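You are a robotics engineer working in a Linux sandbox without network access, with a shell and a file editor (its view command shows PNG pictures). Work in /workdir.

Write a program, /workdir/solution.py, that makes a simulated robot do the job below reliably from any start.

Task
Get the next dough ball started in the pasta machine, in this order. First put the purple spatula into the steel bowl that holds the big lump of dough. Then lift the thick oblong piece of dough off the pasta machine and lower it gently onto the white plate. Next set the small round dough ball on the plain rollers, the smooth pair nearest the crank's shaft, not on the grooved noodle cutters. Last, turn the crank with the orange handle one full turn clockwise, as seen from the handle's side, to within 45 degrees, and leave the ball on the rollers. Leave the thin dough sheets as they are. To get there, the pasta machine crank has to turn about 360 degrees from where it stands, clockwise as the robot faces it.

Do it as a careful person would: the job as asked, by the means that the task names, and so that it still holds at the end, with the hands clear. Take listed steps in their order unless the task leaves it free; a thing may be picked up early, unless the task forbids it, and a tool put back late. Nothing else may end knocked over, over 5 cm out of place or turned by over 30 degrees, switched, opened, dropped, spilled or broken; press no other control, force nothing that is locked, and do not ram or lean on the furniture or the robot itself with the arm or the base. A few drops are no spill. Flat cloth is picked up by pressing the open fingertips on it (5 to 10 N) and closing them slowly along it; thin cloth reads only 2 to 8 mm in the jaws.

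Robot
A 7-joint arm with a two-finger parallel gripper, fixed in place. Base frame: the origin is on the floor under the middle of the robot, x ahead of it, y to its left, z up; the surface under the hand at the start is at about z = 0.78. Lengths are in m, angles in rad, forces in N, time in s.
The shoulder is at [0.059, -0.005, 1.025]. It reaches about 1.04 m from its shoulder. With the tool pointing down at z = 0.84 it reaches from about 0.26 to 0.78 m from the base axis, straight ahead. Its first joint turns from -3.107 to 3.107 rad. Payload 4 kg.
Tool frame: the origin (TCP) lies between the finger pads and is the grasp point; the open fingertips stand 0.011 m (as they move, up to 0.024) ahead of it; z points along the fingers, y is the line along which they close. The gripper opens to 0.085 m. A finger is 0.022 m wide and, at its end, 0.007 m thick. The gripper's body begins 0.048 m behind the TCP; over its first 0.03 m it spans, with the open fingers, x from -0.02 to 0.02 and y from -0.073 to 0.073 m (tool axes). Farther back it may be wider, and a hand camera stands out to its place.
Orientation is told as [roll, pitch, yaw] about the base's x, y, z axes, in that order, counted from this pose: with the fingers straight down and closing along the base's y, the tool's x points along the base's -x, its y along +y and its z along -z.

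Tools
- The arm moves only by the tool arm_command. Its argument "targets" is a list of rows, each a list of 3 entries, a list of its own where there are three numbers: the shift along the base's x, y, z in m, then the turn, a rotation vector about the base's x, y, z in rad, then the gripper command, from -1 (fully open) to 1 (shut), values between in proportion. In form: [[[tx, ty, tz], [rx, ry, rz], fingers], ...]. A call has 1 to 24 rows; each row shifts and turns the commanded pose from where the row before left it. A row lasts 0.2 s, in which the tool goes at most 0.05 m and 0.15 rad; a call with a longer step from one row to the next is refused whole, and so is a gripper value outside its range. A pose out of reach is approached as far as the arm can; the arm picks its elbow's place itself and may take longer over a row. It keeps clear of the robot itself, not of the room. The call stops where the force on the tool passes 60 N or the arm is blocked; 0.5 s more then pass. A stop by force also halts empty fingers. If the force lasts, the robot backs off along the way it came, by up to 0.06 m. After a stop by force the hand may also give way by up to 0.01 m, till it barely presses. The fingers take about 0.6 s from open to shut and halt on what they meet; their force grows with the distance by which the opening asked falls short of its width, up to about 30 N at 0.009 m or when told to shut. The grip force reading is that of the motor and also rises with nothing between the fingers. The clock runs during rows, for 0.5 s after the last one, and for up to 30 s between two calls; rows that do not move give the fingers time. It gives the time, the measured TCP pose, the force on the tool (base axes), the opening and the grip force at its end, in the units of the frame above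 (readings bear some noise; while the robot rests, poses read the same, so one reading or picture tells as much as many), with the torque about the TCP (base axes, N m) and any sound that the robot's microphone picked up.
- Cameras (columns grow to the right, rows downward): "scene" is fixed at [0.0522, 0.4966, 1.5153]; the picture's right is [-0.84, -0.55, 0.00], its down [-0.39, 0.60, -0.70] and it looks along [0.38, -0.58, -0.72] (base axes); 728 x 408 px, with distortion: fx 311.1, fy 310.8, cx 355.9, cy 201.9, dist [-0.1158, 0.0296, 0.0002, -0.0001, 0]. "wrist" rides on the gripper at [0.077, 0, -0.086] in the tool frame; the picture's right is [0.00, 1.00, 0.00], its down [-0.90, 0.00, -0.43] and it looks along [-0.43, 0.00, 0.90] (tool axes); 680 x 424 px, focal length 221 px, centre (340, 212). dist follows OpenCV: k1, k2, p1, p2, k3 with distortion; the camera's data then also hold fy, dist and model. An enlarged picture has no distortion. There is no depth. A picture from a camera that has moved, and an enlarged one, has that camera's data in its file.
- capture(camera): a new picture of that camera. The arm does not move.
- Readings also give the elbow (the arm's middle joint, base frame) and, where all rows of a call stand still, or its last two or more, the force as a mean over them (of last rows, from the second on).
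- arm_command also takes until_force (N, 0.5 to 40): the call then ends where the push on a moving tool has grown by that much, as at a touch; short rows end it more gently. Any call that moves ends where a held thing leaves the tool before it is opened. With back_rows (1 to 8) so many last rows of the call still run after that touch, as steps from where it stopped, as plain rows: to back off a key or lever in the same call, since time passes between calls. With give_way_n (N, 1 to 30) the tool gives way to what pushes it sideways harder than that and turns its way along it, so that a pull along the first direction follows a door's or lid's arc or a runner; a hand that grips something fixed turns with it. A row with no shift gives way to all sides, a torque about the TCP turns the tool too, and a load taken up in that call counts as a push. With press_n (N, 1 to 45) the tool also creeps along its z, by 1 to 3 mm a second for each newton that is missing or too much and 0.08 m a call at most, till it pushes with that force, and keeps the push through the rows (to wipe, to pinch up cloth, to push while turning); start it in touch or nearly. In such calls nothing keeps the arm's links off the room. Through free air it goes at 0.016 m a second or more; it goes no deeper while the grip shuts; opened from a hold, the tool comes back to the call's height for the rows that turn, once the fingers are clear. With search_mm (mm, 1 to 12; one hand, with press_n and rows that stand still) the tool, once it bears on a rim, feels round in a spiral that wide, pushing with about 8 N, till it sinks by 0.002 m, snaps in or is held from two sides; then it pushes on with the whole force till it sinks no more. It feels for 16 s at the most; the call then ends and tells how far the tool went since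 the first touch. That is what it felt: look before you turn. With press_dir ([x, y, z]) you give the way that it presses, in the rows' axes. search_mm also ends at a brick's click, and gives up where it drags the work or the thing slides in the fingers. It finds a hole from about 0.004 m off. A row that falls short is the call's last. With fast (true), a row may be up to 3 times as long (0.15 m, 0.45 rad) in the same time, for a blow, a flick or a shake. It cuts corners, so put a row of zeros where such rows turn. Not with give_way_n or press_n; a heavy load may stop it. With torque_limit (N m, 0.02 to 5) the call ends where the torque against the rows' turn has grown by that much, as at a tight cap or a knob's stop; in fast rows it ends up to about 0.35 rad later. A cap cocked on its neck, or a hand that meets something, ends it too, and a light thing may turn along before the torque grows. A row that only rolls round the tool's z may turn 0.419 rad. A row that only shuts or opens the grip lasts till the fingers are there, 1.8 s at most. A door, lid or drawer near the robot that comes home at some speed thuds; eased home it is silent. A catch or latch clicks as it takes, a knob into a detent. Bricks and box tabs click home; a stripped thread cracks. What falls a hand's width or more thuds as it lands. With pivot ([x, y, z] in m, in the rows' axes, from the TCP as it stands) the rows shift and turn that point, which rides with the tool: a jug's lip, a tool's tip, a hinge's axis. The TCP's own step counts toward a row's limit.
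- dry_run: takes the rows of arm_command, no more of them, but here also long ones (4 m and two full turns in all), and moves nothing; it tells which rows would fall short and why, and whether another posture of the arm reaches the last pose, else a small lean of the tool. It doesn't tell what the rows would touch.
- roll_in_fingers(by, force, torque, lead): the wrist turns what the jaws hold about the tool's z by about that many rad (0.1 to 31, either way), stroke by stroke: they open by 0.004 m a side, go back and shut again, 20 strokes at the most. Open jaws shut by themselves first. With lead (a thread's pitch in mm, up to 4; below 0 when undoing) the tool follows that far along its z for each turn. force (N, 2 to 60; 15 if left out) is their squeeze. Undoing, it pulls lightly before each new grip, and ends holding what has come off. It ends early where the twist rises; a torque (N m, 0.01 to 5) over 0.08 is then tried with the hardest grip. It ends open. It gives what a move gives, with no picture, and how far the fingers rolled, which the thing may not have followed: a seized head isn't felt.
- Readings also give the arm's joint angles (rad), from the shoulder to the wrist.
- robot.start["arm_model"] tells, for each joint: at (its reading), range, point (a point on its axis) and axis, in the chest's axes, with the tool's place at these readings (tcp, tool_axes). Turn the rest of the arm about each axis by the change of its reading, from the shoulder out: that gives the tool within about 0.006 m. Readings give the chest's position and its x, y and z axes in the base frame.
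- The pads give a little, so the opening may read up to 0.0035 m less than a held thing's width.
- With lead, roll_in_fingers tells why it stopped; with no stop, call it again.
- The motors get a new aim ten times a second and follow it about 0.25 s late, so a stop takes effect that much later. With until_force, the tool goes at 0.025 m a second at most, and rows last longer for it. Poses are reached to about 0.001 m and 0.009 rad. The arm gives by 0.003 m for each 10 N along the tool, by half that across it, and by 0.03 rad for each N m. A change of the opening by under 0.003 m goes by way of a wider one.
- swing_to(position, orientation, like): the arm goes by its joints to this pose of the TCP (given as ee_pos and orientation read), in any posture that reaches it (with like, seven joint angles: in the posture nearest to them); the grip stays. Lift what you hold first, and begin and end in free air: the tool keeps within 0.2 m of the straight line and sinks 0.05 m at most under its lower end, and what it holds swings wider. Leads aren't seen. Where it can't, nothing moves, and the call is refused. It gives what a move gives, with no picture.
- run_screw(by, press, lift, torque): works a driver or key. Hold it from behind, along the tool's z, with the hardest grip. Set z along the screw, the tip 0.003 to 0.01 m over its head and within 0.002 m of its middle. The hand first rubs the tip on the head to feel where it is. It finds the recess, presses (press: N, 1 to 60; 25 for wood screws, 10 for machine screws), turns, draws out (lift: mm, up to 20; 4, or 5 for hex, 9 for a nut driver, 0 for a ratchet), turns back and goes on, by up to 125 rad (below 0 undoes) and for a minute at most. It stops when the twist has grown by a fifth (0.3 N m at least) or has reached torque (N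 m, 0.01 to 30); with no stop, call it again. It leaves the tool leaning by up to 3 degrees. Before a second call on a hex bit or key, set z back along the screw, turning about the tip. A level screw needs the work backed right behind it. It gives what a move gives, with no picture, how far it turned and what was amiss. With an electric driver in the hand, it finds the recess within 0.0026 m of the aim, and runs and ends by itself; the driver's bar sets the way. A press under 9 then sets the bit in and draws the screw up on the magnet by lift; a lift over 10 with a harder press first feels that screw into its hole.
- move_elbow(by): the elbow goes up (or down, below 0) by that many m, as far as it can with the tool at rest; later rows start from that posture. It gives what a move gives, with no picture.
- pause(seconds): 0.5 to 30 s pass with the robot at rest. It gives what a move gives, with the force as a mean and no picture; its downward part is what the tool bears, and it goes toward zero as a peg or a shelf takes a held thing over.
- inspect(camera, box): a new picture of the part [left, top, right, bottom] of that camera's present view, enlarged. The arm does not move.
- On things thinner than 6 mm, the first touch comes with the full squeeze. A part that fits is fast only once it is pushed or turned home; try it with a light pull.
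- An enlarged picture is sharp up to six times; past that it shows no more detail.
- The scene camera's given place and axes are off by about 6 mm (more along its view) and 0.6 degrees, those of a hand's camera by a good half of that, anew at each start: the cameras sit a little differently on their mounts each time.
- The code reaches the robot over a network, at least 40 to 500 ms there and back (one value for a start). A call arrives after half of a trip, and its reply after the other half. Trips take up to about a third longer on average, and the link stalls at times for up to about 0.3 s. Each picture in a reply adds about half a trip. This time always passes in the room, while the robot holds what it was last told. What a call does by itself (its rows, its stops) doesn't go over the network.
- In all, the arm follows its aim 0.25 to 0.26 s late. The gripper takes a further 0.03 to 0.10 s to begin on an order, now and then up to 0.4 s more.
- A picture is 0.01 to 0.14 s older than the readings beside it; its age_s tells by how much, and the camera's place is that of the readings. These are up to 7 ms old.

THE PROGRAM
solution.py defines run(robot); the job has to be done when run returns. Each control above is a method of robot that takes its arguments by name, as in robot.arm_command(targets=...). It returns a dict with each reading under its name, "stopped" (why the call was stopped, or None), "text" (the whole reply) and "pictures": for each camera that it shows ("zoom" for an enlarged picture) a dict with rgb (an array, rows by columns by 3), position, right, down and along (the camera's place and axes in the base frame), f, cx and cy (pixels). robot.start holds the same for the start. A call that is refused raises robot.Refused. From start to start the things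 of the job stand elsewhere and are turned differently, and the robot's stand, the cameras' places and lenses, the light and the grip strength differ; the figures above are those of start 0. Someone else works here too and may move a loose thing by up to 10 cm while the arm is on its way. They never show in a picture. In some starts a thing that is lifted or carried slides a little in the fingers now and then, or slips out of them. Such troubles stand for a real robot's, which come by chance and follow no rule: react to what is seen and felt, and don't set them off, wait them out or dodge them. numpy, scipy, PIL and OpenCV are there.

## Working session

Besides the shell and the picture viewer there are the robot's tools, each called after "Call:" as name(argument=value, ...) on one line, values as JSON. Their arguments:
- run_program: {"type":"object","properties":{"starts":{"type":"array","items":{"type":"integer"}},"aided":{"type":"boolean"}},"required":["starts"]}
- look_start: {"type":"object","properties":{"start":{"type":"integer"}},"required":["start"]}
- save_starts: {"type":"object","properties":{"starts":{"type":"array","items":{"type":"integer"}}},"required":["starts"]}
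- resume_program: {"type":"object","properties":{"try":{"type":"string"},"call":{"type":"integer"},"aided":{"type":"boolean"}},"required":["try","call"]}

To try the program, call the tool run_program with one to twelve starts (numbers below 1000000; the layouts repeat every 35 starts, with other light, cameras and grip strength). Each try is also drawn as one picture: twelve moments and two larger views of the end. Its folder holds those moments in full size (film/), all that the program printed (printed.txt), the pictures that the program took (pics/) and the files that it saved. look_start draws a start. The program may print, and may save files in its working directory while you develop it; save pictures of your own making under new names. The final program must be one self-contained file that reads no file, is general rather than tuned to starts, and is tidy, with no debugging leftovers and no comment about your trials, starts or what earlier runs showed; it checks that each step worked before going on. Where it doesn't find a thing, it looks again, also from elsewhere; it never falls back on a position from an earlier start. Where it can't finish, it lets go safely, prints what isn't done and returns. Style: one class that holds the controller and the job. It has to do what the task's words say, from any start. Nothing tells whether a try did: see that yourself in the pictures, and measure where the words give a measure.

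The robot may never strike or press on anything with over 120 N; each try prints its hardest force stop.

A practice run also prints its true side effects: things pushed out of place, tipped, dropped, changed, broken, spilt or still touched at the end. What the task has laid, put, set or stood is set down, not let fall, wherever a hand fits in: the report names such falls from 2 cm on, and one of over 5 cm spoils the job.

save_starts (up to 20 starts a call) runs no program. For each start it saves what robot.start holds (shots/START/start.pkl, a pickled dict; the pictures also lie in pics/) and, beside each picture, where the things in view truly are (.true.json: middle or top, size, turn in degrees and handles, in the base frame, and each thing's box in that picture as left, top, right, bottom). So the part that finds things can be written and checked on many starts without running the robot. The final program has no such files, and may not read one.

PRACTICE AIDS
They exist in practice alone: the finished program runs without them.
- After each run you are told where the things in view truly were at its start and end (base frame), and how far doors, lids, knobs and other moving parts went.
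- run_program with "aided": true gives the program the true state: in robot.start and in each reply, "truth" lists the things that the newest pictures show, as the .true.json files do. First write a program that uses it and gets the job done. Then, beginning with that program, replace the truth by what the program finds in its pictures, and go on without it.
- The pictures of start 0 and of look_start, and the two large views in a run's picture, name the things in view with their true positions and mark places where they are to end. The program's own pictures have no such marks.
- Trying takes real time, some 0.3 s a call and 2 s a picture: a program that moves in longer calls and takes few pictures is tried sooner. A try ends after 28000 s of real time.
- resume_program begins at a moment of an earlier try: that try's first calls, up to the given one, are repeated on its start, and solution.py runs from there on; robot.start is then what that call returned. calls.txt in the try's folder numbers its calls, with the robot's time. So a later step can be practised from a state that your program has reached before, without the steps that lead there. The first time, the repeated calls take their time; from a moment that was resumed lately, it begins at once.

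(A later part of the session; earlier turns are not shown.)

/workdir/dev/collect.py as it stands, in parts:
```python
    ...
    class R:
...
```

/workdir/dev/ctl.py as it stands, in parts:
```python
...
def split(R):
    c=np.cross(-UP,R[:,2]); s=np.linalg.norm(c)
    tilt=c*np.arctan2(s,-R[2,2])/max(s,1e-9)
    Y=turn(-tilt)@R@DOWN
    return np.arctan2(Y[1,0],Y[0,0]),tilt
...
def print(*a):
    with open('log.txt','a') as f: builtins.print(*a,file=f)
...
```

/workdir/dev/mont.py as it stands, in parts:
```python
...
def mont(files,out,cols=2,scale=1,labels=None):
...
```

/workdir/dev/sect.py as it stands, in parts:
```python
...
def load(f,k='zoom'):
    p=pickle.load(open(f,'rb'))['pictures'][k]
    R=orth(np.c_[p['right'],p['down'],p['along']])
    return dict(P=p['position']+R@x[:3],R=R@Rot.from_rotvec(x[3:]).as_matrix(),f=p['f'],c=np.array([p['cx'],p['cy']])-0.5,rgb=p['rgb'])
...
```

```bash
cd /workdir && cat dev/ba.py dev/t2.py dev/t4.py dev/mont.py; cat shots/0/pics/000_scene.true.json | head -120; ls runs/009_start1 runs/009_start1/pics
```

```text
import numpy as np, cv2, pickle, glob, itertools, time
from scipy.optimize import least_squares
from scipy.spatial.transform import Rotation as Rot
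def cam(p):
    return np.array(p['position']), np.c_[p['right'],p['down'],p['along']]
def orth(R):
    u,_,v=np.linalg.svd(R); return u@v
def feats(p):
    g=cv2.cvtColor(p['rgb'],cv2.COLOR_RGB2GRAY)
    k,d=cv2.SIFT_create(contrastThreshold=0.015,enable_precise_upscale=True).detectAndCompute(g,None)
    uv=np.array([q.pt for q in k])
    d=np.sqrt(d/d.sum(1,keepdims=True))
    return uv,d
def calib(pics,off=0.0):
    F=[feats(p) for p in pics]
    M=[]
    for i,j in itertools.combinations(range(len(pics)),2):
        m=cv2.BFMatcher().knnMatch(F[i][1],F[j][1],2)
        m=[a for a,b in m if a.distance<0.78*b.distance]
        for a in m:
            ra=[(F[i][0][a.queryIdx][0]+off-pics[i]['cx'])/pics[i]['f'],(F[i][0][a.queryIdx][1]+off-pics[i]['cy'])/pics[i]['f'],1]
            rb=[(F[j][0][a.trainIdx][0]+off-pics[j]['cx'])/pics[j]['f'],(F[j][0][a.trainIdx][1]+off-pics[j]['cy'])/pics[j]['f'],1]
            M.append((i,j,*ra,*rb))
    M=np.array(M); I=M[:,0].astype(int);J=M[:,1].astype(int);A=M[:,2:5];B=M[:,5:8]
    P=np.array([cam(p)[0] for p in pics]);R=np.array([orth(cam(p)[1]) for p in pics])
    def gap(x,full=False):
        Rc=R@Rot.from_rotvec(x[3:6]).as_matrix(); Pc=P+R@x[:3]
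        a=np.einsum('nij,nj->ni',Rc[I],A);b=np.einsum('nij,nj->ni',Rc[J],B)
        t=Pc[J]-Pc[I]; n=np.cross(a,b); nn=(n*n).sum(1)+1e-12
        sa=(np.cross(t,b)*n).sum(1)/nn; sb=(np.cross(t,a)*n).sum(1)/nn
        e=(t*n).sum(1)/np.sqrt(nn)/np.hypot(sa,sb)*221
        if full: return e,sa,sb,Pc[I]+a*sa[:,None],np.sqrt(nn)
        return e
    e,sa,sb,X,nn=gap(np.zeros(6),True)
    ok=(abs(e)<12)&(sa>0.12)&(sb>0.12)&(sa<1.5)&(nn>0.05)
    x=np.zeros(6)
    for sc in (3,1,0.4,0.3):
        r=least_squares(lambda x:np.r_[gap(x)[ok],x[:3]/0.004*0.3,x[3:]/0.006*0.3],x,loss='cauchy',f_scale=sc,x_scale=0.003); x=r.x
    e=gap(x); inl=ok&(abs(e)<0.8)
    cov=np.linalg.inv(r.jac.T@r.jac)*0.3**2
    print(len(M),ok.sum(),inl.sum(),'x',np.round(x*1000,2),'sd',np.round(np.sqrt(np.diag(cov))*1000,2),'med',np.median(abs(e[ok])))
    return x,gap(x,True),inl
if __name__=='__main__':
    p2=[pickle.load(open(f'runs/002_start0/{n}.pkl','rb'))['pictures']['wrist'] for n in 'm1 m2 m3 m4 m5 b1'.split()]+[pickle.load(open('shots/0/start.pkl','rb'))['pictures']['wrist']]
    p3=[pickle.load(open(f'runs/003_start0/v{n}.pkl','rb'))['pictures']['wrist'] for n in range(1,9)]
    for off in (0,0.5):
      for ps in (p2,p3,p2+p3):
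        t=time.time(); x,g,inl=calib(ps,off); print(time.time()-t)
    z=g[3][inl][:,2]; print(np.histogram(z,np.arange(0.77,0.8,0.001)))
import sys; sys.path.insert(0,'dev')
from ba import *
import sect
from sect import load,proj
from mont import mont
ps=[pickle.load(open(f'runs/006_start2/w{n}.pkl','rb'))['pictures']['wrist'] for n in range(4)]+[pickle.load(open('shots/2/start.pkl','rb'))['pictures']['wrist']]
x,g,inl=calib(ps,0.5); sect.x[:]=x
V=[load(f'runs/006_start2/bowl{i}.pkl') for i in range(4)]
c=np.array([0.628,0.122])
# radial profile by photo-consistency
r=np.arange(0.04,0.135,0.001); z=np.arange(0.89,0.775,-0.001); th=np.radians(np.arange(-70,70,0.5)-13)
S=np.zeros((len(z),len(r)))
G=[cv2.cvtColor(v['rgb'],cv2.COLOR_RGB2GRAY).astype(np.float32) for v in V]; G=[np.clip(cv2.GaussianBlur(g,(0,0),1)-cv2.GaussianBlur(g,(0,0),5),-8,8) for g in G]
for i,zz in enumerate(z):
    X=np.stack([c[0]+r[:,None]*np.cos(th),c[1]+r[:,None]*np.sin(th),np.full((len(r),len(th)),zz)],-1)
    s=[]
    for v,g in zip(V,G):
        uv=proj(v,X).astype(np.float32); a=cv2.remap(g,uv[...,0],uv[...,1],1); a-=a.mean(1,keepdims=True); s.append(a/(np.linalg.norm(a,axis=1,keepdims=True)+1e-6))
    S[i]=sum((s[a]*s[b]).sum(1) for a,b in ((1,2),(1,3),(2,3)))/3
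for i in range(0,len(z),5): print(round(z[i],3),round(r[S[i].argmax()],3),round(S[i].max(),2),end=' | ')
# lump height map
u=np.arange(-0.11,0.11,0.001); U,Vv=np.meshgrid(u,u,indexing='ij'); best=np.full(U.shape,-9.);H=np.zeros(U.shape)
for zz in z.tolist()+[0.892,0.894,0.896]:
    X=np.stack([c[0]-U,c[1]-Vv,np.full_like(U,zz)],-1); s=[]
    for v,g in zip(V,G):
        uv=proj(v,X).astype(np.float32); a=cv2.remap(g,uv[...,0],uv[...,1],1); s.append(a/np.sqrt(cv2.GaussianBlur(a*a,(0,0),3)+0.3))
    sc=cv2.GaussianBlur(sum(s[a]*s[b] for a,b in ((1,2),(1,3),(2,3),(0,3))),(0,0),3); m=sc>best; best[m]=sc[m]; H[m]=zz
print(); print(np.round((H[10::15,10::15]-0.78)*1000).astype(int))
mont([v['rgb'][...,::-1].copy() for v in V]+[cv2.resize(cv2.applyColorMap(np.clip((H-0.775)*2100,0,255).astype(np.uint8),cv2.COLORMAP_JET),(424,424))],'dev/a.png',3,0.7)
np.save('dev/H.npy',H)
import numpy as np,cv2
from scipy.optimize import linprog
from scipy.ndimage import median_filter,map_coordinates
H=np.load('dev/H.npy')[::-1,::-1]-0.78
u=np.arange(-0.109,0.1105,0.001); X,Y=np.meshgrid(u,u,indexing='ij')
H=median_filter(H,11)
H[np.hypot(X+0.017,Y-0.003)>0.083]=0
def h(x,y):
    r=np.hypot(x,y); b=np.interp(r,[0,0.07,0.087,0.095,0.101,0.107,0.113,0.118,0.126,0.127],[.003,.003,.01,.02,.03,.05,.075,.095,.095,0])
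    return np.maximum(b,map_coordinates(H,[(x+0.109)*1000,(y+0.109)*1000],order=0))
P=[(a,b) for a in np.arange(-125,-40,8) for b in (-27,-14,0,14,28) if a>-115 or abs(b)<20]+[(-132,-14),(-128,15),(-122,23),(-120,-24),(-35,25),(-20,22)]+[(a,b) for a in np.arange(-40,134,4) for b in (-8,8)]
P=np.array(P)/1000
res=[]
for th in np.radians(np.arange(0,360,15)):
  e=np.array([np.cos(th),np.sin(th)]);n=np.array([-e[1],e[0]])
  for d in np.arange(-0.08,0.081,0.01):
    for s in np.arange(0.02,0.08,0.01):
      for pit in np.radians([0,5,10,15,20,25,30]):
        q=(s+P[:,:1]*np.cos(pit))*e+(d+P[:,1:])*n
        if np.hypot(*q[P[:,0]<-0.04].T).max()>0.114: continue
        z=(h(*q.T)-P[:,0]*np.sin(pit)).max()
        res.append((z-0.018*np.sin(pit),z,np.degrees(th),d,s,np.degrees(pit),np.hypot(s,d)))
res=np.array(sorted(res)); np.set_printoptions(suppress=True,precision=3)
print(res[:12])
for th in range(0,360,15):
    r=res[(abs(res[:,2]-th)<1)&(res[:,6]<0.075)]; print(r[0])
import sys,cv2,numpy as np
def mont(files,out,cols=2,scale=1,labels=None):
    ims=[cv2.imread(f) if isinstance(f,str) else f for f in files]
    ims=[cv2.resize(i,None,fx=scale,fy=scale,interpolation=cv2.INTER_AREA if scale<1 else cv2.INTER_CUBIC) for i in ims]
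    h=max(i.shape[0] for i in ims);w=max(i.shape[1] for i in ims)
    rows=(len(ims)+cols-1)//cols
    M=np.zeros((rows*h,cols*w,3),np.uint8)
    for k,i in enumerate(ims):
        if labels: cv2.putText(i,str(labels[k]),(4,16),0,0.55,(0,255,255),2)
        M[k//cols*h:k//cols*h+i.shape[0],k%cols*w:k%cols*w+i.shape[1]]=i
    cv2.imwrite(out,M)
if __name__=='__main__':
    mont(sys.argv[4:],sys.argv[1],int(sys.argv[2]),float(sys.argv[3]),labels=[f.split('/')[-1] for f in sys.argv[4:]])
{"time_s": 0.0, "things": [{"name": "purple spatula", "centre": [0.599, -0.142, 0.784], "size": [0.266, 0.06, 0.008], "yaw": 69.0, "tilt": 0, "foot_top_z": [0.78, 0.788], "box": [292, 160, 357, 194]}, {"name": "floury dough bowl", "centre": [0.646, 0.18, 0.827], "size": [0.252, 0.248, 0.094], "yaw": 153.0, "tilt": 0, "foot_top_z": [0.78, 0.875], "box": [198, 181, 287, 253]}, {"name": "flattened dough piece", "centre": [0.532, -0.397, 0.901], "corners": [[0.567, -0.381, 0.885], [0.498, -0.378, 0.889], [0.495, -0.413, 0.909], [0.564, -0.417, 0.911]], "top_z": 0.916, "box": [368, 113, 390, 128]}, {"name": "side plate", "centre": [0.329, 0.061, 0.79], "size": [0.2, 0.197, 0.02], "yaw": -25.0, "tilt": 0, "foot_top_z": [0.78, 0.8], "box": [323, 219, 394, 277]}, {"name": "dough ball", "centre": [0.864, 0.057, 0.795], "corners": [[0.882, 0.065, 0.796], [0.854, 0.077, 0.793], [0.848, 0.045, 0.793], [0.874, 0.038, 0.793]], "top_z": 0.814, "box": [226, 174, 238, 186]}, {"name": "pasta machine rollers", "top": [0.566, -0.384, 0.893], "size": [0.06, 0.136], "yaw": -93.0}, {"name": "pasta machine crank", "centre": [0.503, -0.345, 0.871], "handles": [[0.343, -0.281, 0.848]], "moves": "turns", "axis": [1.0, -0.05, 0.0], "pivot": [0.567, -0.369, 0.88], "now": -0.0, "shut_open": [0.0, 360.0], "box": [386, 133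, 420, 172]}]}runs/009_start1:
calls.txt
data.pkl
film
film.png
pics
printed.txt
solution.py

runs/009_start1/pics:
000_scene.json
000_scene.png
000_wrist.json
000_wrist.png
003_wrist.json
003_wrist.png
005_wrist.json
005_wrist.png
008_wrist.json
008_wrist.png
010_wrist.json
010_wrist.png
013_wrist.json
013_wrist.png
015_zoom.json
015_zoom.png
018_zoom.json
018_zoom.png
020_zoom.json
020_zoom.png
022_zoom.json
022_zoom.png
025_zoom.json
025_zoom.png
027_zoom.json
027_zoom.png
029_zoom.json
029_zoom.png
031_zoom.json
031_zoom.png
034_zoom.json
034_zoom.png
```

```bash
cd /workdir && cat > dev/show9.py <<'E'
import sys,pickle; sys.path.insert(0,'dev')
from mont import mont
keys=sys.argv[1].split(','); starts=sys.argv[2].split(','); cols=int(sys.argv[3]); sc=float(sys.argv[4])
ims=[];lab=[]
for s in starts:
    d=pickle.load(open(f'runs/009_start{s}/data.pkl','rb'))
    for k in keys:
        if k in d: ims.append(d[k]['rgb'][...,::-1].copy()); lab.append(f'{s}:{k}')
mont(ims,'dev/a.png',cols,sc,lab)
E
python dev/show9.py scene,s0,s1,s2,s3,s4,s5,h0,h1,m0,m1,sp,b0,b1,ba 4 3 0.8; python - <<'E'
import pickle
d=pickle.load(open('/workdir/runs/009_start4/data.pkl','rb'))
for k in d: print(k,d[k]['rgb'].shape,round(d[k]['f']))
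E
```

```text
s0 (424, 680, 3) 221
scene (408, 728, 3) 252
s1 (424, 680, 3) 221
s2 (424, 680, 3) 221
s3 (424, 680, 3) 221
s4 (424, 680, 3) 221
s5 (424, 680, 3) 221
h0 (424, 680, 3) 738
h1 (424, 680, 3) 732
m0 (424, 680, 3) 481
m1 (424, 680, 3) 457
sp (424, 680, 3) 350
b0 (424, 680, 3) 408
b1 (424, 680, 3) 408
b2 (424, 680, 3) 408
ba (424, 680, 3) 876
```

View /workdir/dev/a.png

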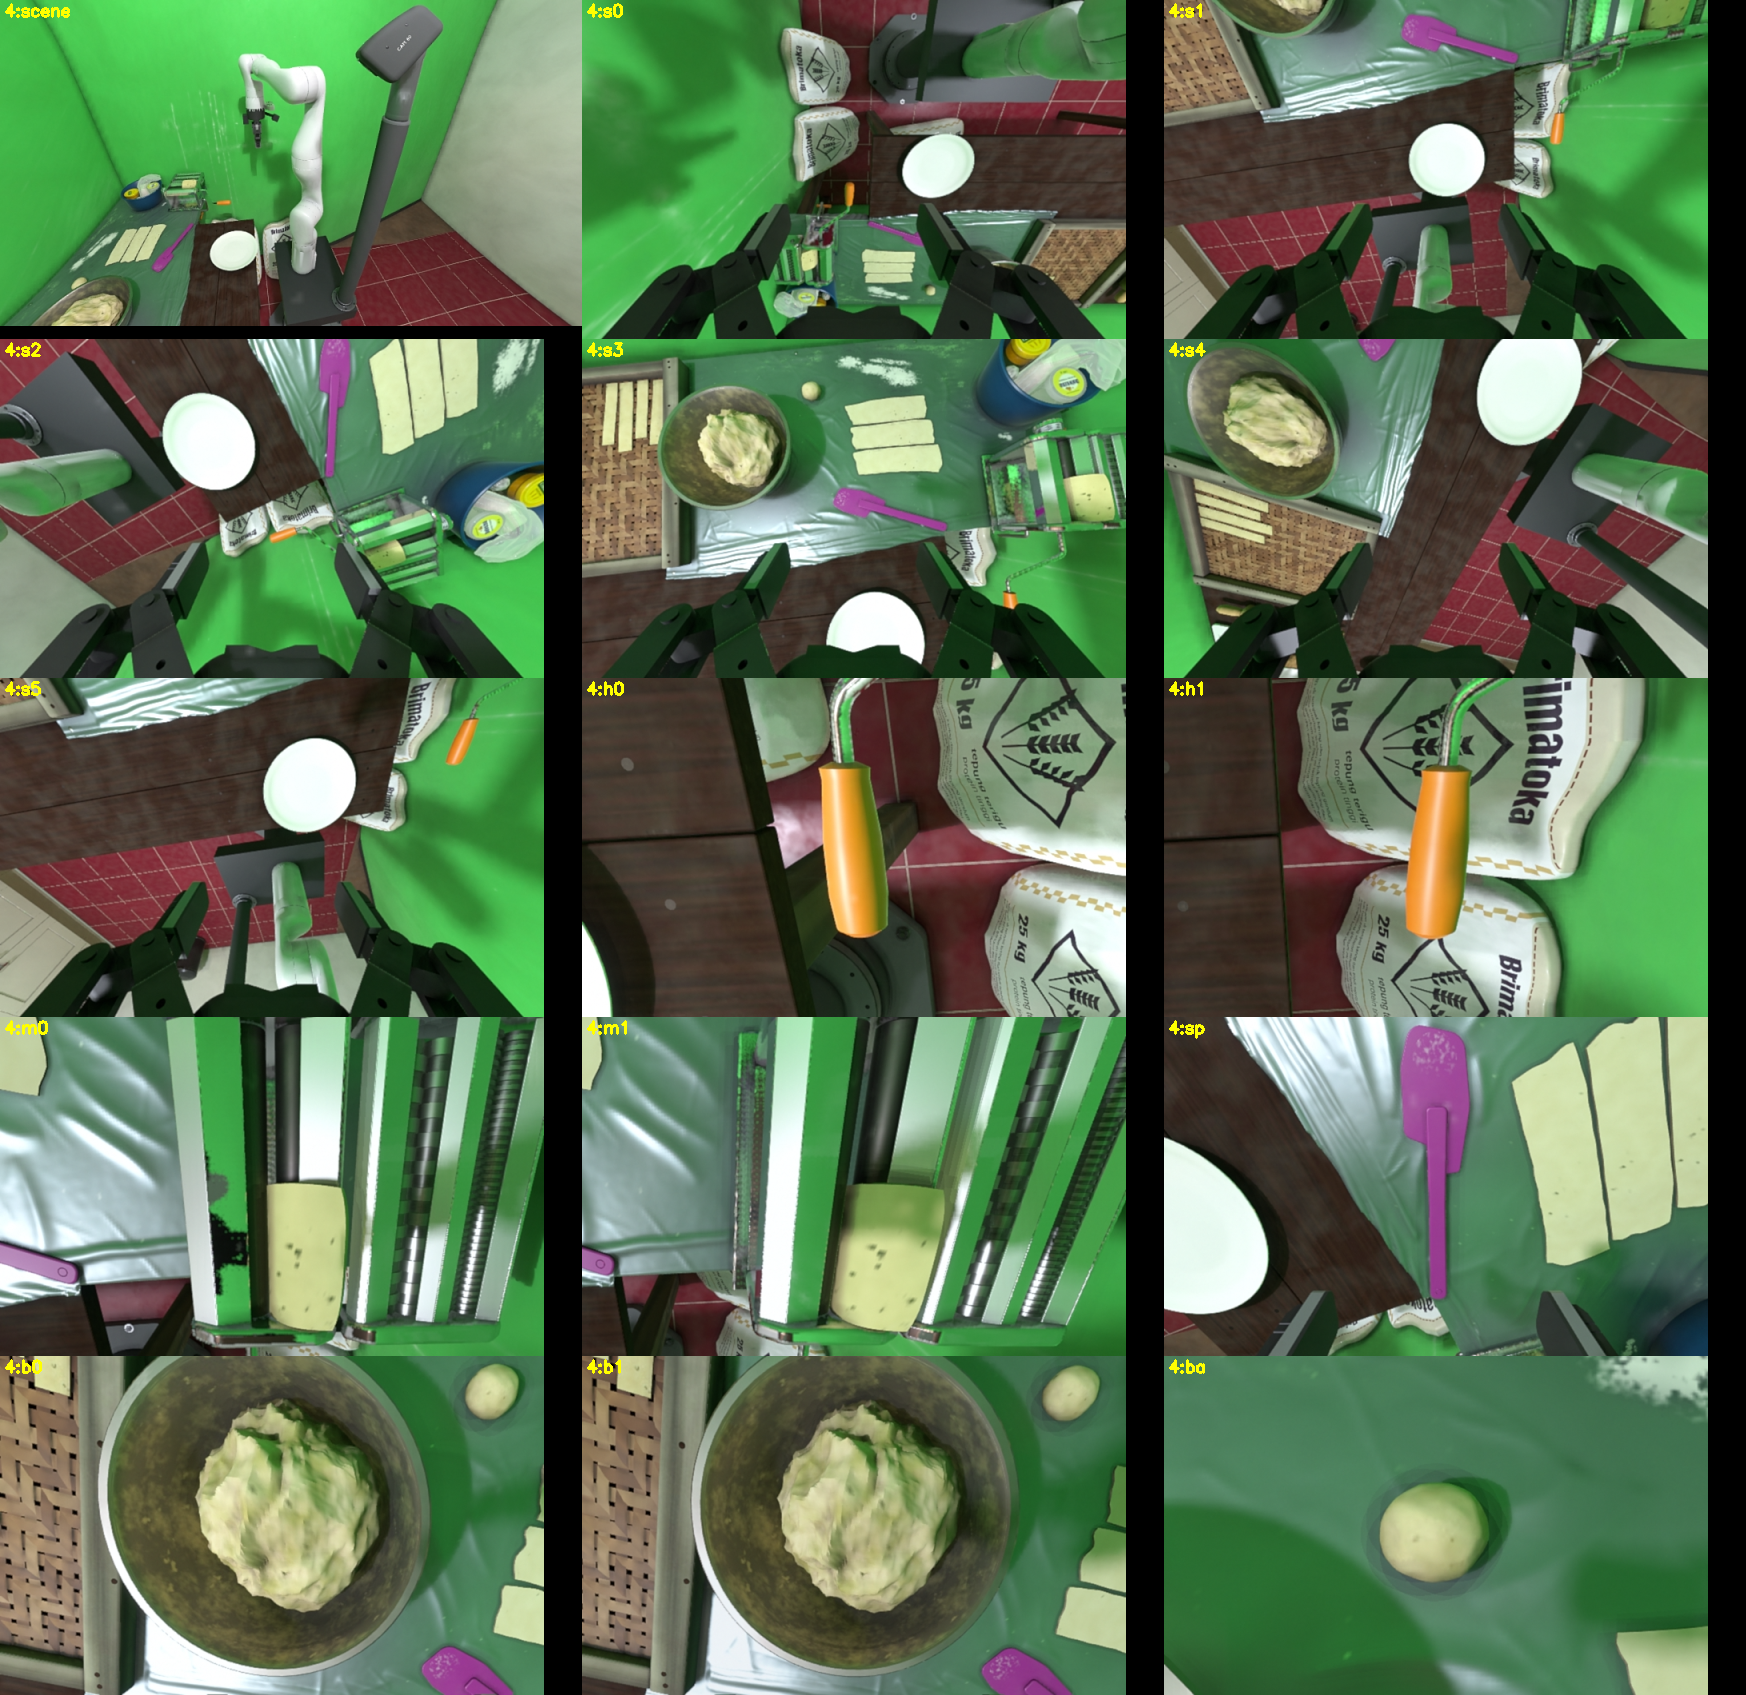

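```bash
cd /workdir && python dev/show9.py s3,m0,b1,ba 1,5,8,10,11,13,15 4 0.62
```

```text
(no output)
```

View /workdir/dev/a.png

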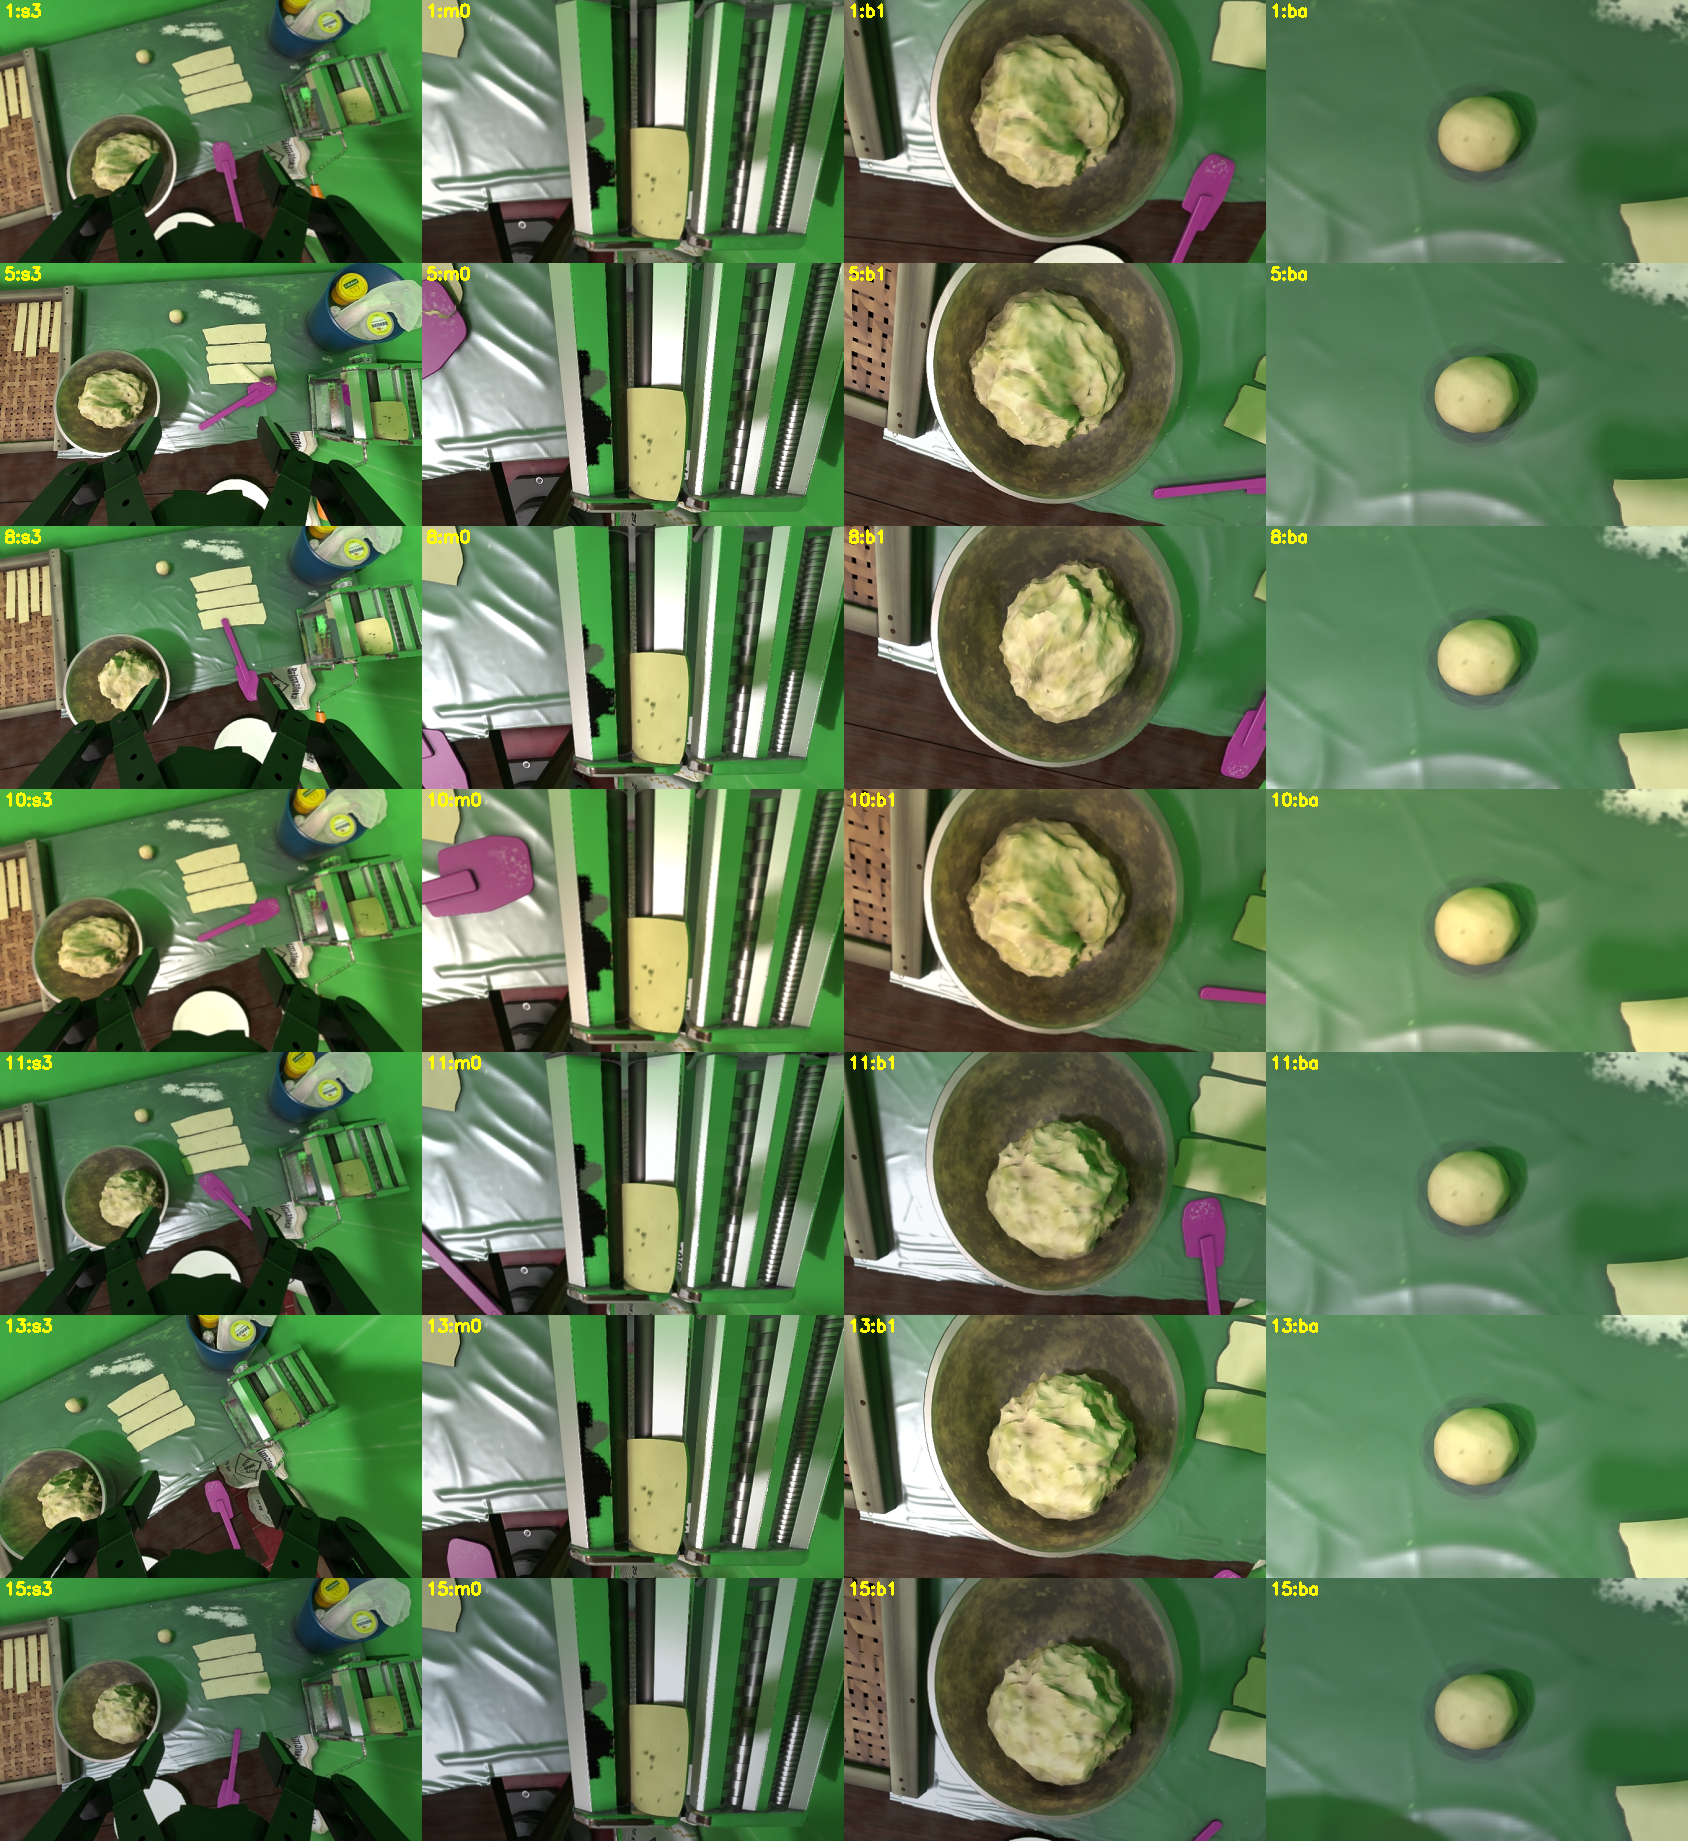

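```bash
cd /workdir && python dev/show9.py sp 1,5,8,10,11,13,15 3 0.85; python - <<'E'
import json,glob,numpy as np
for s in range(20):
    T={}
    for f in glob.glob(f'/workdir/shots/{s}/pics/*.true.json'):
        for t in json.load(open(f))['things']: T[t['name']]=t
    r=T.get('pasta machine rollers')
    if not r: print(s,'no machine'); continue
    yaw=np.radians(r['yaw']+90); 
    if abs(yaw)>1.6: yaw-=np.pi*np.sign(yaw)
    O=np.array(r['top']);R=np.array([[np.cos(yaw),np.sin(yaw)],[-np.sin(yaw),np.cos(yaw)]])
    f=lambda n:(np.round(R@(np.array(T[n]['centre'])-O)[:2],3),T[n].get('yaw')) if n in T else None
    print(s,np.round(O,3),r['yaw'],'sp',f('purple spatula'),T.get('purple spatula',{}).get('foot_top_z'),'bowl',f('floury dough bowl'),'plate',f('side plate'),'ball',f('dough ball'))
E
```

```text
0 [ 0.566 -0.384  0.893] -93.0 sp (array([0.02 , 0.243]), 69.0) [0.78, 0.788] bowl (array([0.05 , 0.567]), 153.0) plate (array([-0.26 ,  0.432]), -25.0) ball (array([0.275, 0.456]), None)
1 [ 0.094 -0.707  0.893] -138.0 sp (array([-0.17 ,  0.286]), 132.0) [0.78, 0.788] bowl (array([-0.045,  0.526]), -137.0) plate (array([-0.303,  0.444]), -45.0) ball (array([0.274, 0.456]), None)
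2 [ 0.566 -0.434  0.893] -93.0 sp (array([-0.128,  0.232]), 149.0) [0.78, 0.788] bowl (array([0.033, 0.558]), 12.0) plate (array([-0.263,  0.576]), -77.0) ball (array([0.275, 0.456]), None)
3 [ 0.566 -0.434  0.893] -93.0 sp (array([-0.04 ,  0.199]), -83.0) [0.78, 0.788] bowl (array([0.034, 0.546]), 107.0) plate (array([-0.304,  0.508]), -179.0) ball (array([0.275, 0.456]), None)
4 [ 0.616 -0.434  0.893] -93.0 sp (array([-0.028,  0.287]), -113.0) [0.78, 0.788] bowl (array([0.11 , 0.607]), -176.0) plate (array([-0.297,  0.342]), -6.0) ball (array([0.275, 0.456]), None)
5 [ 0.566 -0.384  0.893] -93.0 sp (array([0.003, 0.273]), 118.0) [0.777, 0.797] bowl (array([0.011, 0.593]), -90.0) plate (array([-0.298,  0.287]), 4.0) ball (array([0.275, 0.456]), None)
6 [ 0.566 -0.434  0.893] -93.0 sp (array([-0.044,  0.216]), 88.0) [0.78, 0.788] bowl (array([0.053, 0.58 ]), 10.0) plate (array([-0.279,  0.311]), 158.0) ball (array([0.275, 0.456]), None)
7 [ 0.566 -0.384  0.893] -93.0 sp (array([-0.05 ,  0.299]), 61.0) [0.78, 0.788] bowl (array([0.011, 0.593]), -90.0) plate (array([-0.289,  0.404]), -69.0) ball (array([0.275, 0.456]), None)
8 [ 0.616 -0.434  0.893] -93.0 sp (array([-0.038,  0.254]), 11.0) [0.78, 0.791] bowl (array([-0.074,  0.567]), 162.0) plate (array([-0.306,  0.265]), 90.0) ball (array([0.275, 0.456]), None)
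9 [ 0.616 -0.384  0.893] -93.0 sp (array([-0.098,  0.241]), -168.0) [0.78, 0.788] bowl (array([0.087, 0.547]), -161.0) plate (array([-0.246,  0.464]), -81.0) ball (array([0.275, 0.456]), None)
10 [ 0.566 -0.434  0.893] -93.0 sp (array([0.014, 0.224]), 100.0) [0.78, 0.788] bowl (array([0.011, 0.593]), -90.0) plate (array([-0.255,  0.361]), -90.0) ball (array([0.275, 0.456]), None)
11 [ 0.566 -0.434  0.893] -93.0 sp (array([-0.056,  0.235]), -151.0) [0.78, 0.788] bowl (array([0.032, 0.516]), 84.0) plate (array([-0.255,  0.361]), -90.0) ball (array([0.275, 0.456]), None)
12 [ 0.566 -0.434  0.893] -93.0 sp (array([-0.056,  0.235]), -151.0) [0.78, 0.788] bowl (array([0.072, 0.539]), 112.0) plate (array([-0.287,  0.603]), 136.0) ball (array([0.275, 0.456]), None)
13 [ 0.566 -0.434  0.893] -93.0 sp (array([-0.242,  0.208]), 171.0) [0.78, 0.788] bowl (array([0.021, 0.532]), 85.0) plate (array([-0.286,  0.493]), 48.0) ball (array([0.275, 0.456]), None)
14 [ 0.566 -0.434  0.893] -93.0 sp (array([-0.001,  0.228]), 83.0) [0.78, 0.788] bowl (array([0.027, 0.554]), -5.0) plate (array([-0.268,  0.507]), 41.0) ball (array([0.275, 0.456]), None)
15 [ 0.566 -0.434  0.893] -93.0 sp (array([-0.162,  0.307]), -19.0) [0.78, 0.788] bowl (array([0.056, 0.586]), 82.0) plate (array([-0.24,  0.54]), -173.0) ball (array([0.275, 0.456]), None)
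16 [ 0.566 -0.434  0.893] -93.0 sp (array([-0.189,  0.192]), -4.0) [0.78, 0.788] bowl (array([0.097, 0.549]), -170.0) plate (array([-0.285,  0.486]), 102.0) ball (array([0.275, 0.456]), None)
17 [ 0.566 -0.434  0.893] -93.0 sp (array([-0.024,  0.26 ]), 107.0) [0.78, 0.788] bowl (array([0.057, 0.57 ]), 78.0) plate (array([-0.262,  0.418]), 114.0) ball (array([0.275, 0.456]), None)
18 [ 0.566 -0.434  0.893] -93.0 sp (array([0.033, 0.204]), 81.0) [0.78, 0.788] bowl (array([0.071, 0.541]), 15.0) plate (array([-0.223,  0.566]), 104.0) ball (array([0.275, 0.456]), None)
19 [ 0.566 -0.434  0.893] -93.0 sp (array([-0.105,  0.246]), -24.0) [0.78, 0.788] bowl (array([0.044, 0.494]), 1.0) plate (array([-0.285,  0.485]), 8.0) ball (array([0.275, 0.456]), None)
```

View /workdir/dev/a.png

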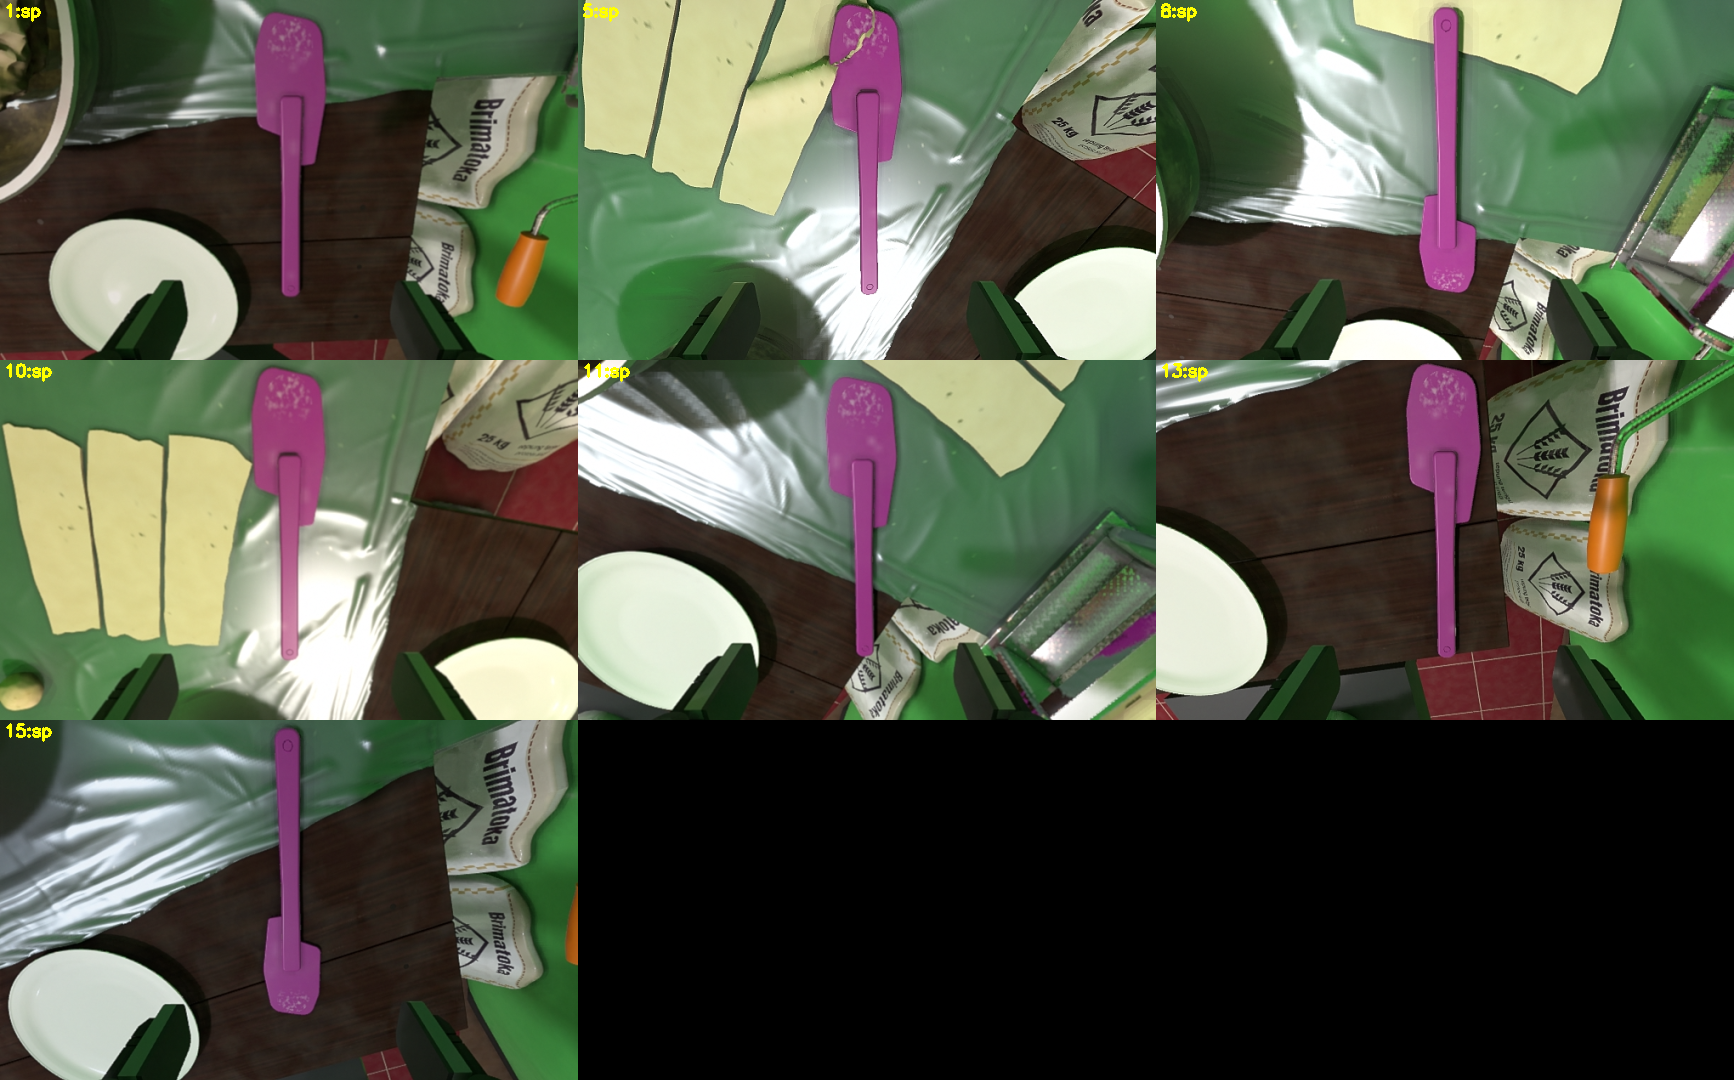

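```bash
cd /workdir && sed -n '/^def run/,$p' runs/008_start35/solution.py; echo ------; sed -n '/^def run/,$p' runs/006_start2/solution.py; echo; cat runs/008_start*/printed.txt | tail -20 | cut -c1-250; python - <<'E'
import pickle,numpy as np
for s in range(20):
    d=pickle.load(open(f'/workdir/shots/{s}/start.pkl','rb'))
    print(s,np.round(d['pictures']['scene']['position'],2),np.round(d['ee_pos'],2),np.round(d['orientation'],2),np.round(d['joint angles'],1),np.round(d['chest position'],3))
E
```

```text
def run(robot):
    b=C(robot); M,O,yaw=b.machine(); W=lambda *q: O+M@np.array(q)/1000
    V=[(22,44,18,-20,5.5),(22,44,14,-20,5.5),(22,44,10,-20,5.5),(22,44,6,-20,5.5),(30,42,14,-22,5.5),(14,44,14,-20,5.5)][variant()]
    tilt,w0,w1,cb,h=V
    print('V',V)
    b.go([0.45,-0.2,1.08],tool(np.pi-0.4))
    R=tool(yaw+np.pi,-M[:,0]*np.radians(tilt))
    def P():
        t=b.T['flattened dough piece']; print('  off',np.round((np.array(t['centre'])-b.p)@b.R*1000,1),'ff',b.last['finger_force'],'t',b.last['clock'])
    tp=W(-34,cb,16.3-0.4*(cb+13.3)+h); G=tp-R[:,2]*tip(w0/1000)
    b.go(G-R[:,2]*0.05,R,w=w0/1000,fine=1)
    b.by(R[:,2]*0.05,step=0.01); P()
    b.grip(0.036)
    b.by(R[:,2]*0.008,step=0.001,until_force=3); P()
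    b.grip(w1/1000,2); P()
    b.by(M@[0.003,-0.005,0.012],step=0.003); P()
    b.by(M@[0,-0.0,0.05],step=0.01); P(); b.zoom('l2',b.p,0.05)
    b.go([0.6,-0.2,0.97],tool(yaw+np.pi),step=0.03); P()
    b.go([0.5,-0.05,0.86],step=0.03); P()
    b.zoom('l3s',b.p,0.05,'scene')
    for a in (0.02,0.03,0.04,0.05,0.07,0.09,0.11,0.14):
        b.follow([(b.cp+[0,0,a*(i%2==0)],b.cR) for i in range(8)],fast=True); P()
        if b.last['stopped']: break
------
def run(robot):
    b=C(robot); M,O,yaw=b.machine(); W=lambda *q: O+M@np.array(q)/1000
    crank=dict(b.T['pasta machine crank'])
    b.go([0.45,-0.2,1.12],tool(np.pi-0.4))
    bw=np.array(b.T['floury dough bowl']['centre'])
    for i,(d,t) in enumerate((((-0.15,0,0),(0,-0.7,0)),((0,0.07,0),(0,-0.15,0)),((0,-0.09,0),(0,-0.1,0)),((-0.07,0,0),(0,0,0)))):
        b.go(bw+d+[0,0,0.2],tool(np.pi,t)); b.cap(f'w{i}'); b.zoom(f'bowl{i}',bw,0.14)
    tilt,w0,w1,cb,h=(17,45,13,-19,5.5)
    R=tool(yaw+np.pi,-M[:,0]*np.radians(tilt))
    P=lambda n='flattened dough piece': print('   ',b.T[n])
    tp=W(-34,cb,16.3-0.4*(cb+13.3)+h); G=tp-R[:,2]*tip(w0/1000)
    b.go(G-R[:,2]*0.08,R,w=w0/1000,fine=1)
    b.go(G,R,step=0.01); b.zoom('a1',W(-34,-20,25),0.05); P()
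    b.grip(w1/1000,2); P()
    b.by(M@[0.003,-0.005,0.012],step=0.003)
    b.by(M@[0,-0.0,0.06],step=0.01); b.zoom('l2',b.p,0.05); P()
    b.go([0.55,-0.2,0.98],tool(yaw+np.pi),step=0.03)
    pl=np.array(b.T['side plate']['centre'])
    b.go([pl[0],pl[1],0.88],step=0.03); b.zoom('l3',b.p,0.05); P()
    pl=np.array(b.T['side plate']['centre'])
    b.go([pl[0],pl[1],0.88],step=0.03)
    b.go([pl[0],pl[1],0.82],step=0.01); b.zoom('p0',b.p,0.05); P()
    b.grip(0.05); P(); b.by([0,0,0.1]); b.zoom('p1',pl,0.05); P()
    ba=np.array(b.T['dough ball']['centre'])+[0,0,0.002]
    R=tool(np.pi,turn([0,0,0.4])@[0,-0.42,0]); R=turn([0,0,0.4])@tool(np.pi,[0,-0.42,0])
    b.go([0.5,-0.05,1.05],tool(np.pi))
    b.go(ba-R[:,2]*0.2,R,w=0.06); b.zoom('b0',ba,0.04); P('dough ball')
    G=ba+[0,0,0.006]
    b.go(G-R[:,2]*0.05,R,fine=1); b.zoom('b1',ba,0.04)
    b.go(G,R,step=0.01); b.zoom('b2',ba,0.04); b.zoom('b2s',ba,0.1,'scene')
    b.grip(0.028,2); b.zoom('b3',ba,0.04); P('dough ball')
    b.by(-R[:,2]*0.15,step=0.02); b.zoom('b4',b.p,0.04); P('dough ball')
    R=tool(yaw+np.pi*1.5)
    b.go([0.6,-0.2,1.0],tool(np.pi))
    b.go(W(0,0,90),R,fine=1); b.zoom('b5',b.p,0.05); P('dough ball')
    off=np.array(b.T['dough ball']['centre'])-b.p; print(off)
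    b.go(W(0,0,28)-off,step=0.005); b.zoom('b6',b.p,0.05); P('dough ball')
    b.grip(0.05); b.by([0,0,0.08]); b.zoom('b7',W(0,0,25),0.06); P('dough ball')
    ax=M[:,0]; pv=W(0,14.5,0); h=np.array(crank['handles'][0])-0.008*ax-pv
    Rb=turn(M[:,1]*-0.2)@tool(yaw)
    H=lambda a: pv+turn(ax*a)@h
    seg=np.pi/4
    for k in range(8):
        a0=k*seg
        bh=(H(a0+seg)-O)@M[:,1]
        t1=min(np.arcsin((bh+0.09)/0.31),seg/2); t0=t1-seg
        if k==0:
            R=turn(ax*t0)@Rb
            b.go(H(0)-R[:,2]*0.12,R,w=0.05); b.go(H(0),R,step=0.02,fine=1)
        else:
            b.follow([(H(a0),turn(ax*t)@Rb) for t in np.linspace(tp,t0,8)[1:]])
        b.grip(0)
        b.follow([(H(a0+u*seg),turn(ax*(t0+u*seg))@Rb) for u in np.linspace(0,1,11)[1:]]); tp=t1
        b.grip(0.045)
        b.zoom(f'c{k}',W(0,0,15),0.07,'scene')
        print(k,b.T['pasta machine crank']['now']); P('dough ball')
    b.by(-b.cR[:,2]*0.12)
    b.go(W(-30,0,110),tool(yaw+np.pi,[0,0,0])); b.zoom('e0',W(0,0,15),0.07); P('dough ball')
    b.go(W(-30,100,110),tool(yaw+np.pi*1.5,M[:,0]*-0.3)); b.zoom('e1',W(0,0,0),0.08)

0 [0.05 0.5  1.52] [ 0.37 -0.09  1.18] [0. 0. 0.] [-0.1  0.   0.2  1.4 -0.   1.7 -2.8] [0.    0.    1.025]
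1 [0.4  0.5  1.36] [ 0.24 -0.29  1.16] [0. 0. 0.] [-1.   0.1  0.   1.4  0.   1.6 -2.1] [-0.     0.     1.025]
2 [0.4  0.5  1.52] [ 0.36 -0.29  1.15] [0. 0. 0.] [-0.5  0.2  0.3  1.3 -0.1  1.7 -2.3] [0.    0.    1.024]
3 [0.22 0.65 1.52] [ 0.42 -0.18  1.11] [0. 0. 0.] [-0.   0.2  0.6  1.4 -0.1  1.5 -2.6] [-0.     0.     1.025]
4 [0.22 0.49 1.52] [ 0.2  -0.32  1.18] [0. 0. 0.] [-0.8  0.1  0.4  1.4 -0.   1.7 -1.9] [-0.    -0.     1.025]
5 [0.06 0.65 1.52] [0.46 0.06 1.12] [0. 0. 0.] [-0.6  0.4 -1.2  1.4  0.4  1.6  2.6] [0.    0.    1.025]
6 [0.05 0.5  1.52] [ 0.42 -0.19  1.11] [0. 0. 0.] [-0.1  0.2  0.6  1.4 -0.1  1.5 -2.5] [0.    0.    1.025]
7 [0.05 0.65 1.52] [ 0.26 -0.28  1.17] [0. 0. 0.] [-0.8  0.1  0.2  1.4 -0.   1.7 -2.2] [0.    0.    1.025]
8 [0.05 0.49 1.52] [ 0.26 -0.27  1.15] [0. 0. 0.] [-0.9  0.1  0.   1.5 -0.   1.6 -2.2] [-0.     0.     1.025]
9 [0.4  0.5  1.52] [ 0.44 -0.14  1.11] [0. 0. 0.] [ 0.1  0.2  0.6  1.4 -0.1  1.5 -2.6] [-0.     0.     1.025]
10 [0.05 0.65 1.52] [0.37 0.05 1.17] [ 0.  0. -0.] [ 2.  -0.4  1.3  1.5  0.4  1.8  2.5] [0.    0.    1.025]
11 [0.4  0.65 1.36] [ 0.41 -0.09  1.13] [0. 0. 0.] [ 0.4  0.1  0.8  1.5 -0.1  1.6 -2.8] [ 0.    -0.     1.025]
12 [0.4  0.5  1.51] [0.35 0.14 1.19] [0. 0. 0.] [ 0.4  0.  -0.   1.4  0.   1.7  2.7] [0.    0.    1.025]
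13 [0.4  0.65 1.52] [0.38 0.02 1.19] [ 0.  0. -0.] [ 2.  -0.5  1.2  1.4  0.5  1.9  2.4] [0.    0.    1.025]
14 [0.22 0.65 1.51] [0.52 0.17 1.09] [0. 0. 0.] [-0.   0.5 -0.7  1.1  0.3  1.6  2.5] [-0.     0.     1.025]
15 [0.05 0.65 1.52] [0.39 0.24 1.12] [ 0.  0. -0.] [ 0.5  0.2 -0.2  1.3  0.   1.6  2.5] [0.    0.    1.025]
16 [0.4  0.5  1.51] [ 0.38 -0.02  1.13] [ 0.  0. -0.] [ 1.9 -0.6  1.2  1.6  0.6  1.8  2.4] [ 0.    -0.     1.025]
17 [0.4  0.5  1.51] [ 0.38 -0.01  1.17] [ 0.  0. -0.] [ 1.8 -0.5  1.2  1.5  0.5  1.8  2.6] [-0.    -0.     1.025]
18 [0.4  0.5  1.52] [ 0.4  -0.22  1.1 ] [0. 0. 0.] [-0.2  0.2  0.5  1.4 -0.1  1.5 -2.4] [-0.     0.     1.025]
19 [0.4  0.65 1.51] [ 0.22 -0.3   1.15] [0. 0. 0.] [-1.1  0.1  0.   1.4  0.   1.6 -2.1] [-0.    -0.     1.025]
```

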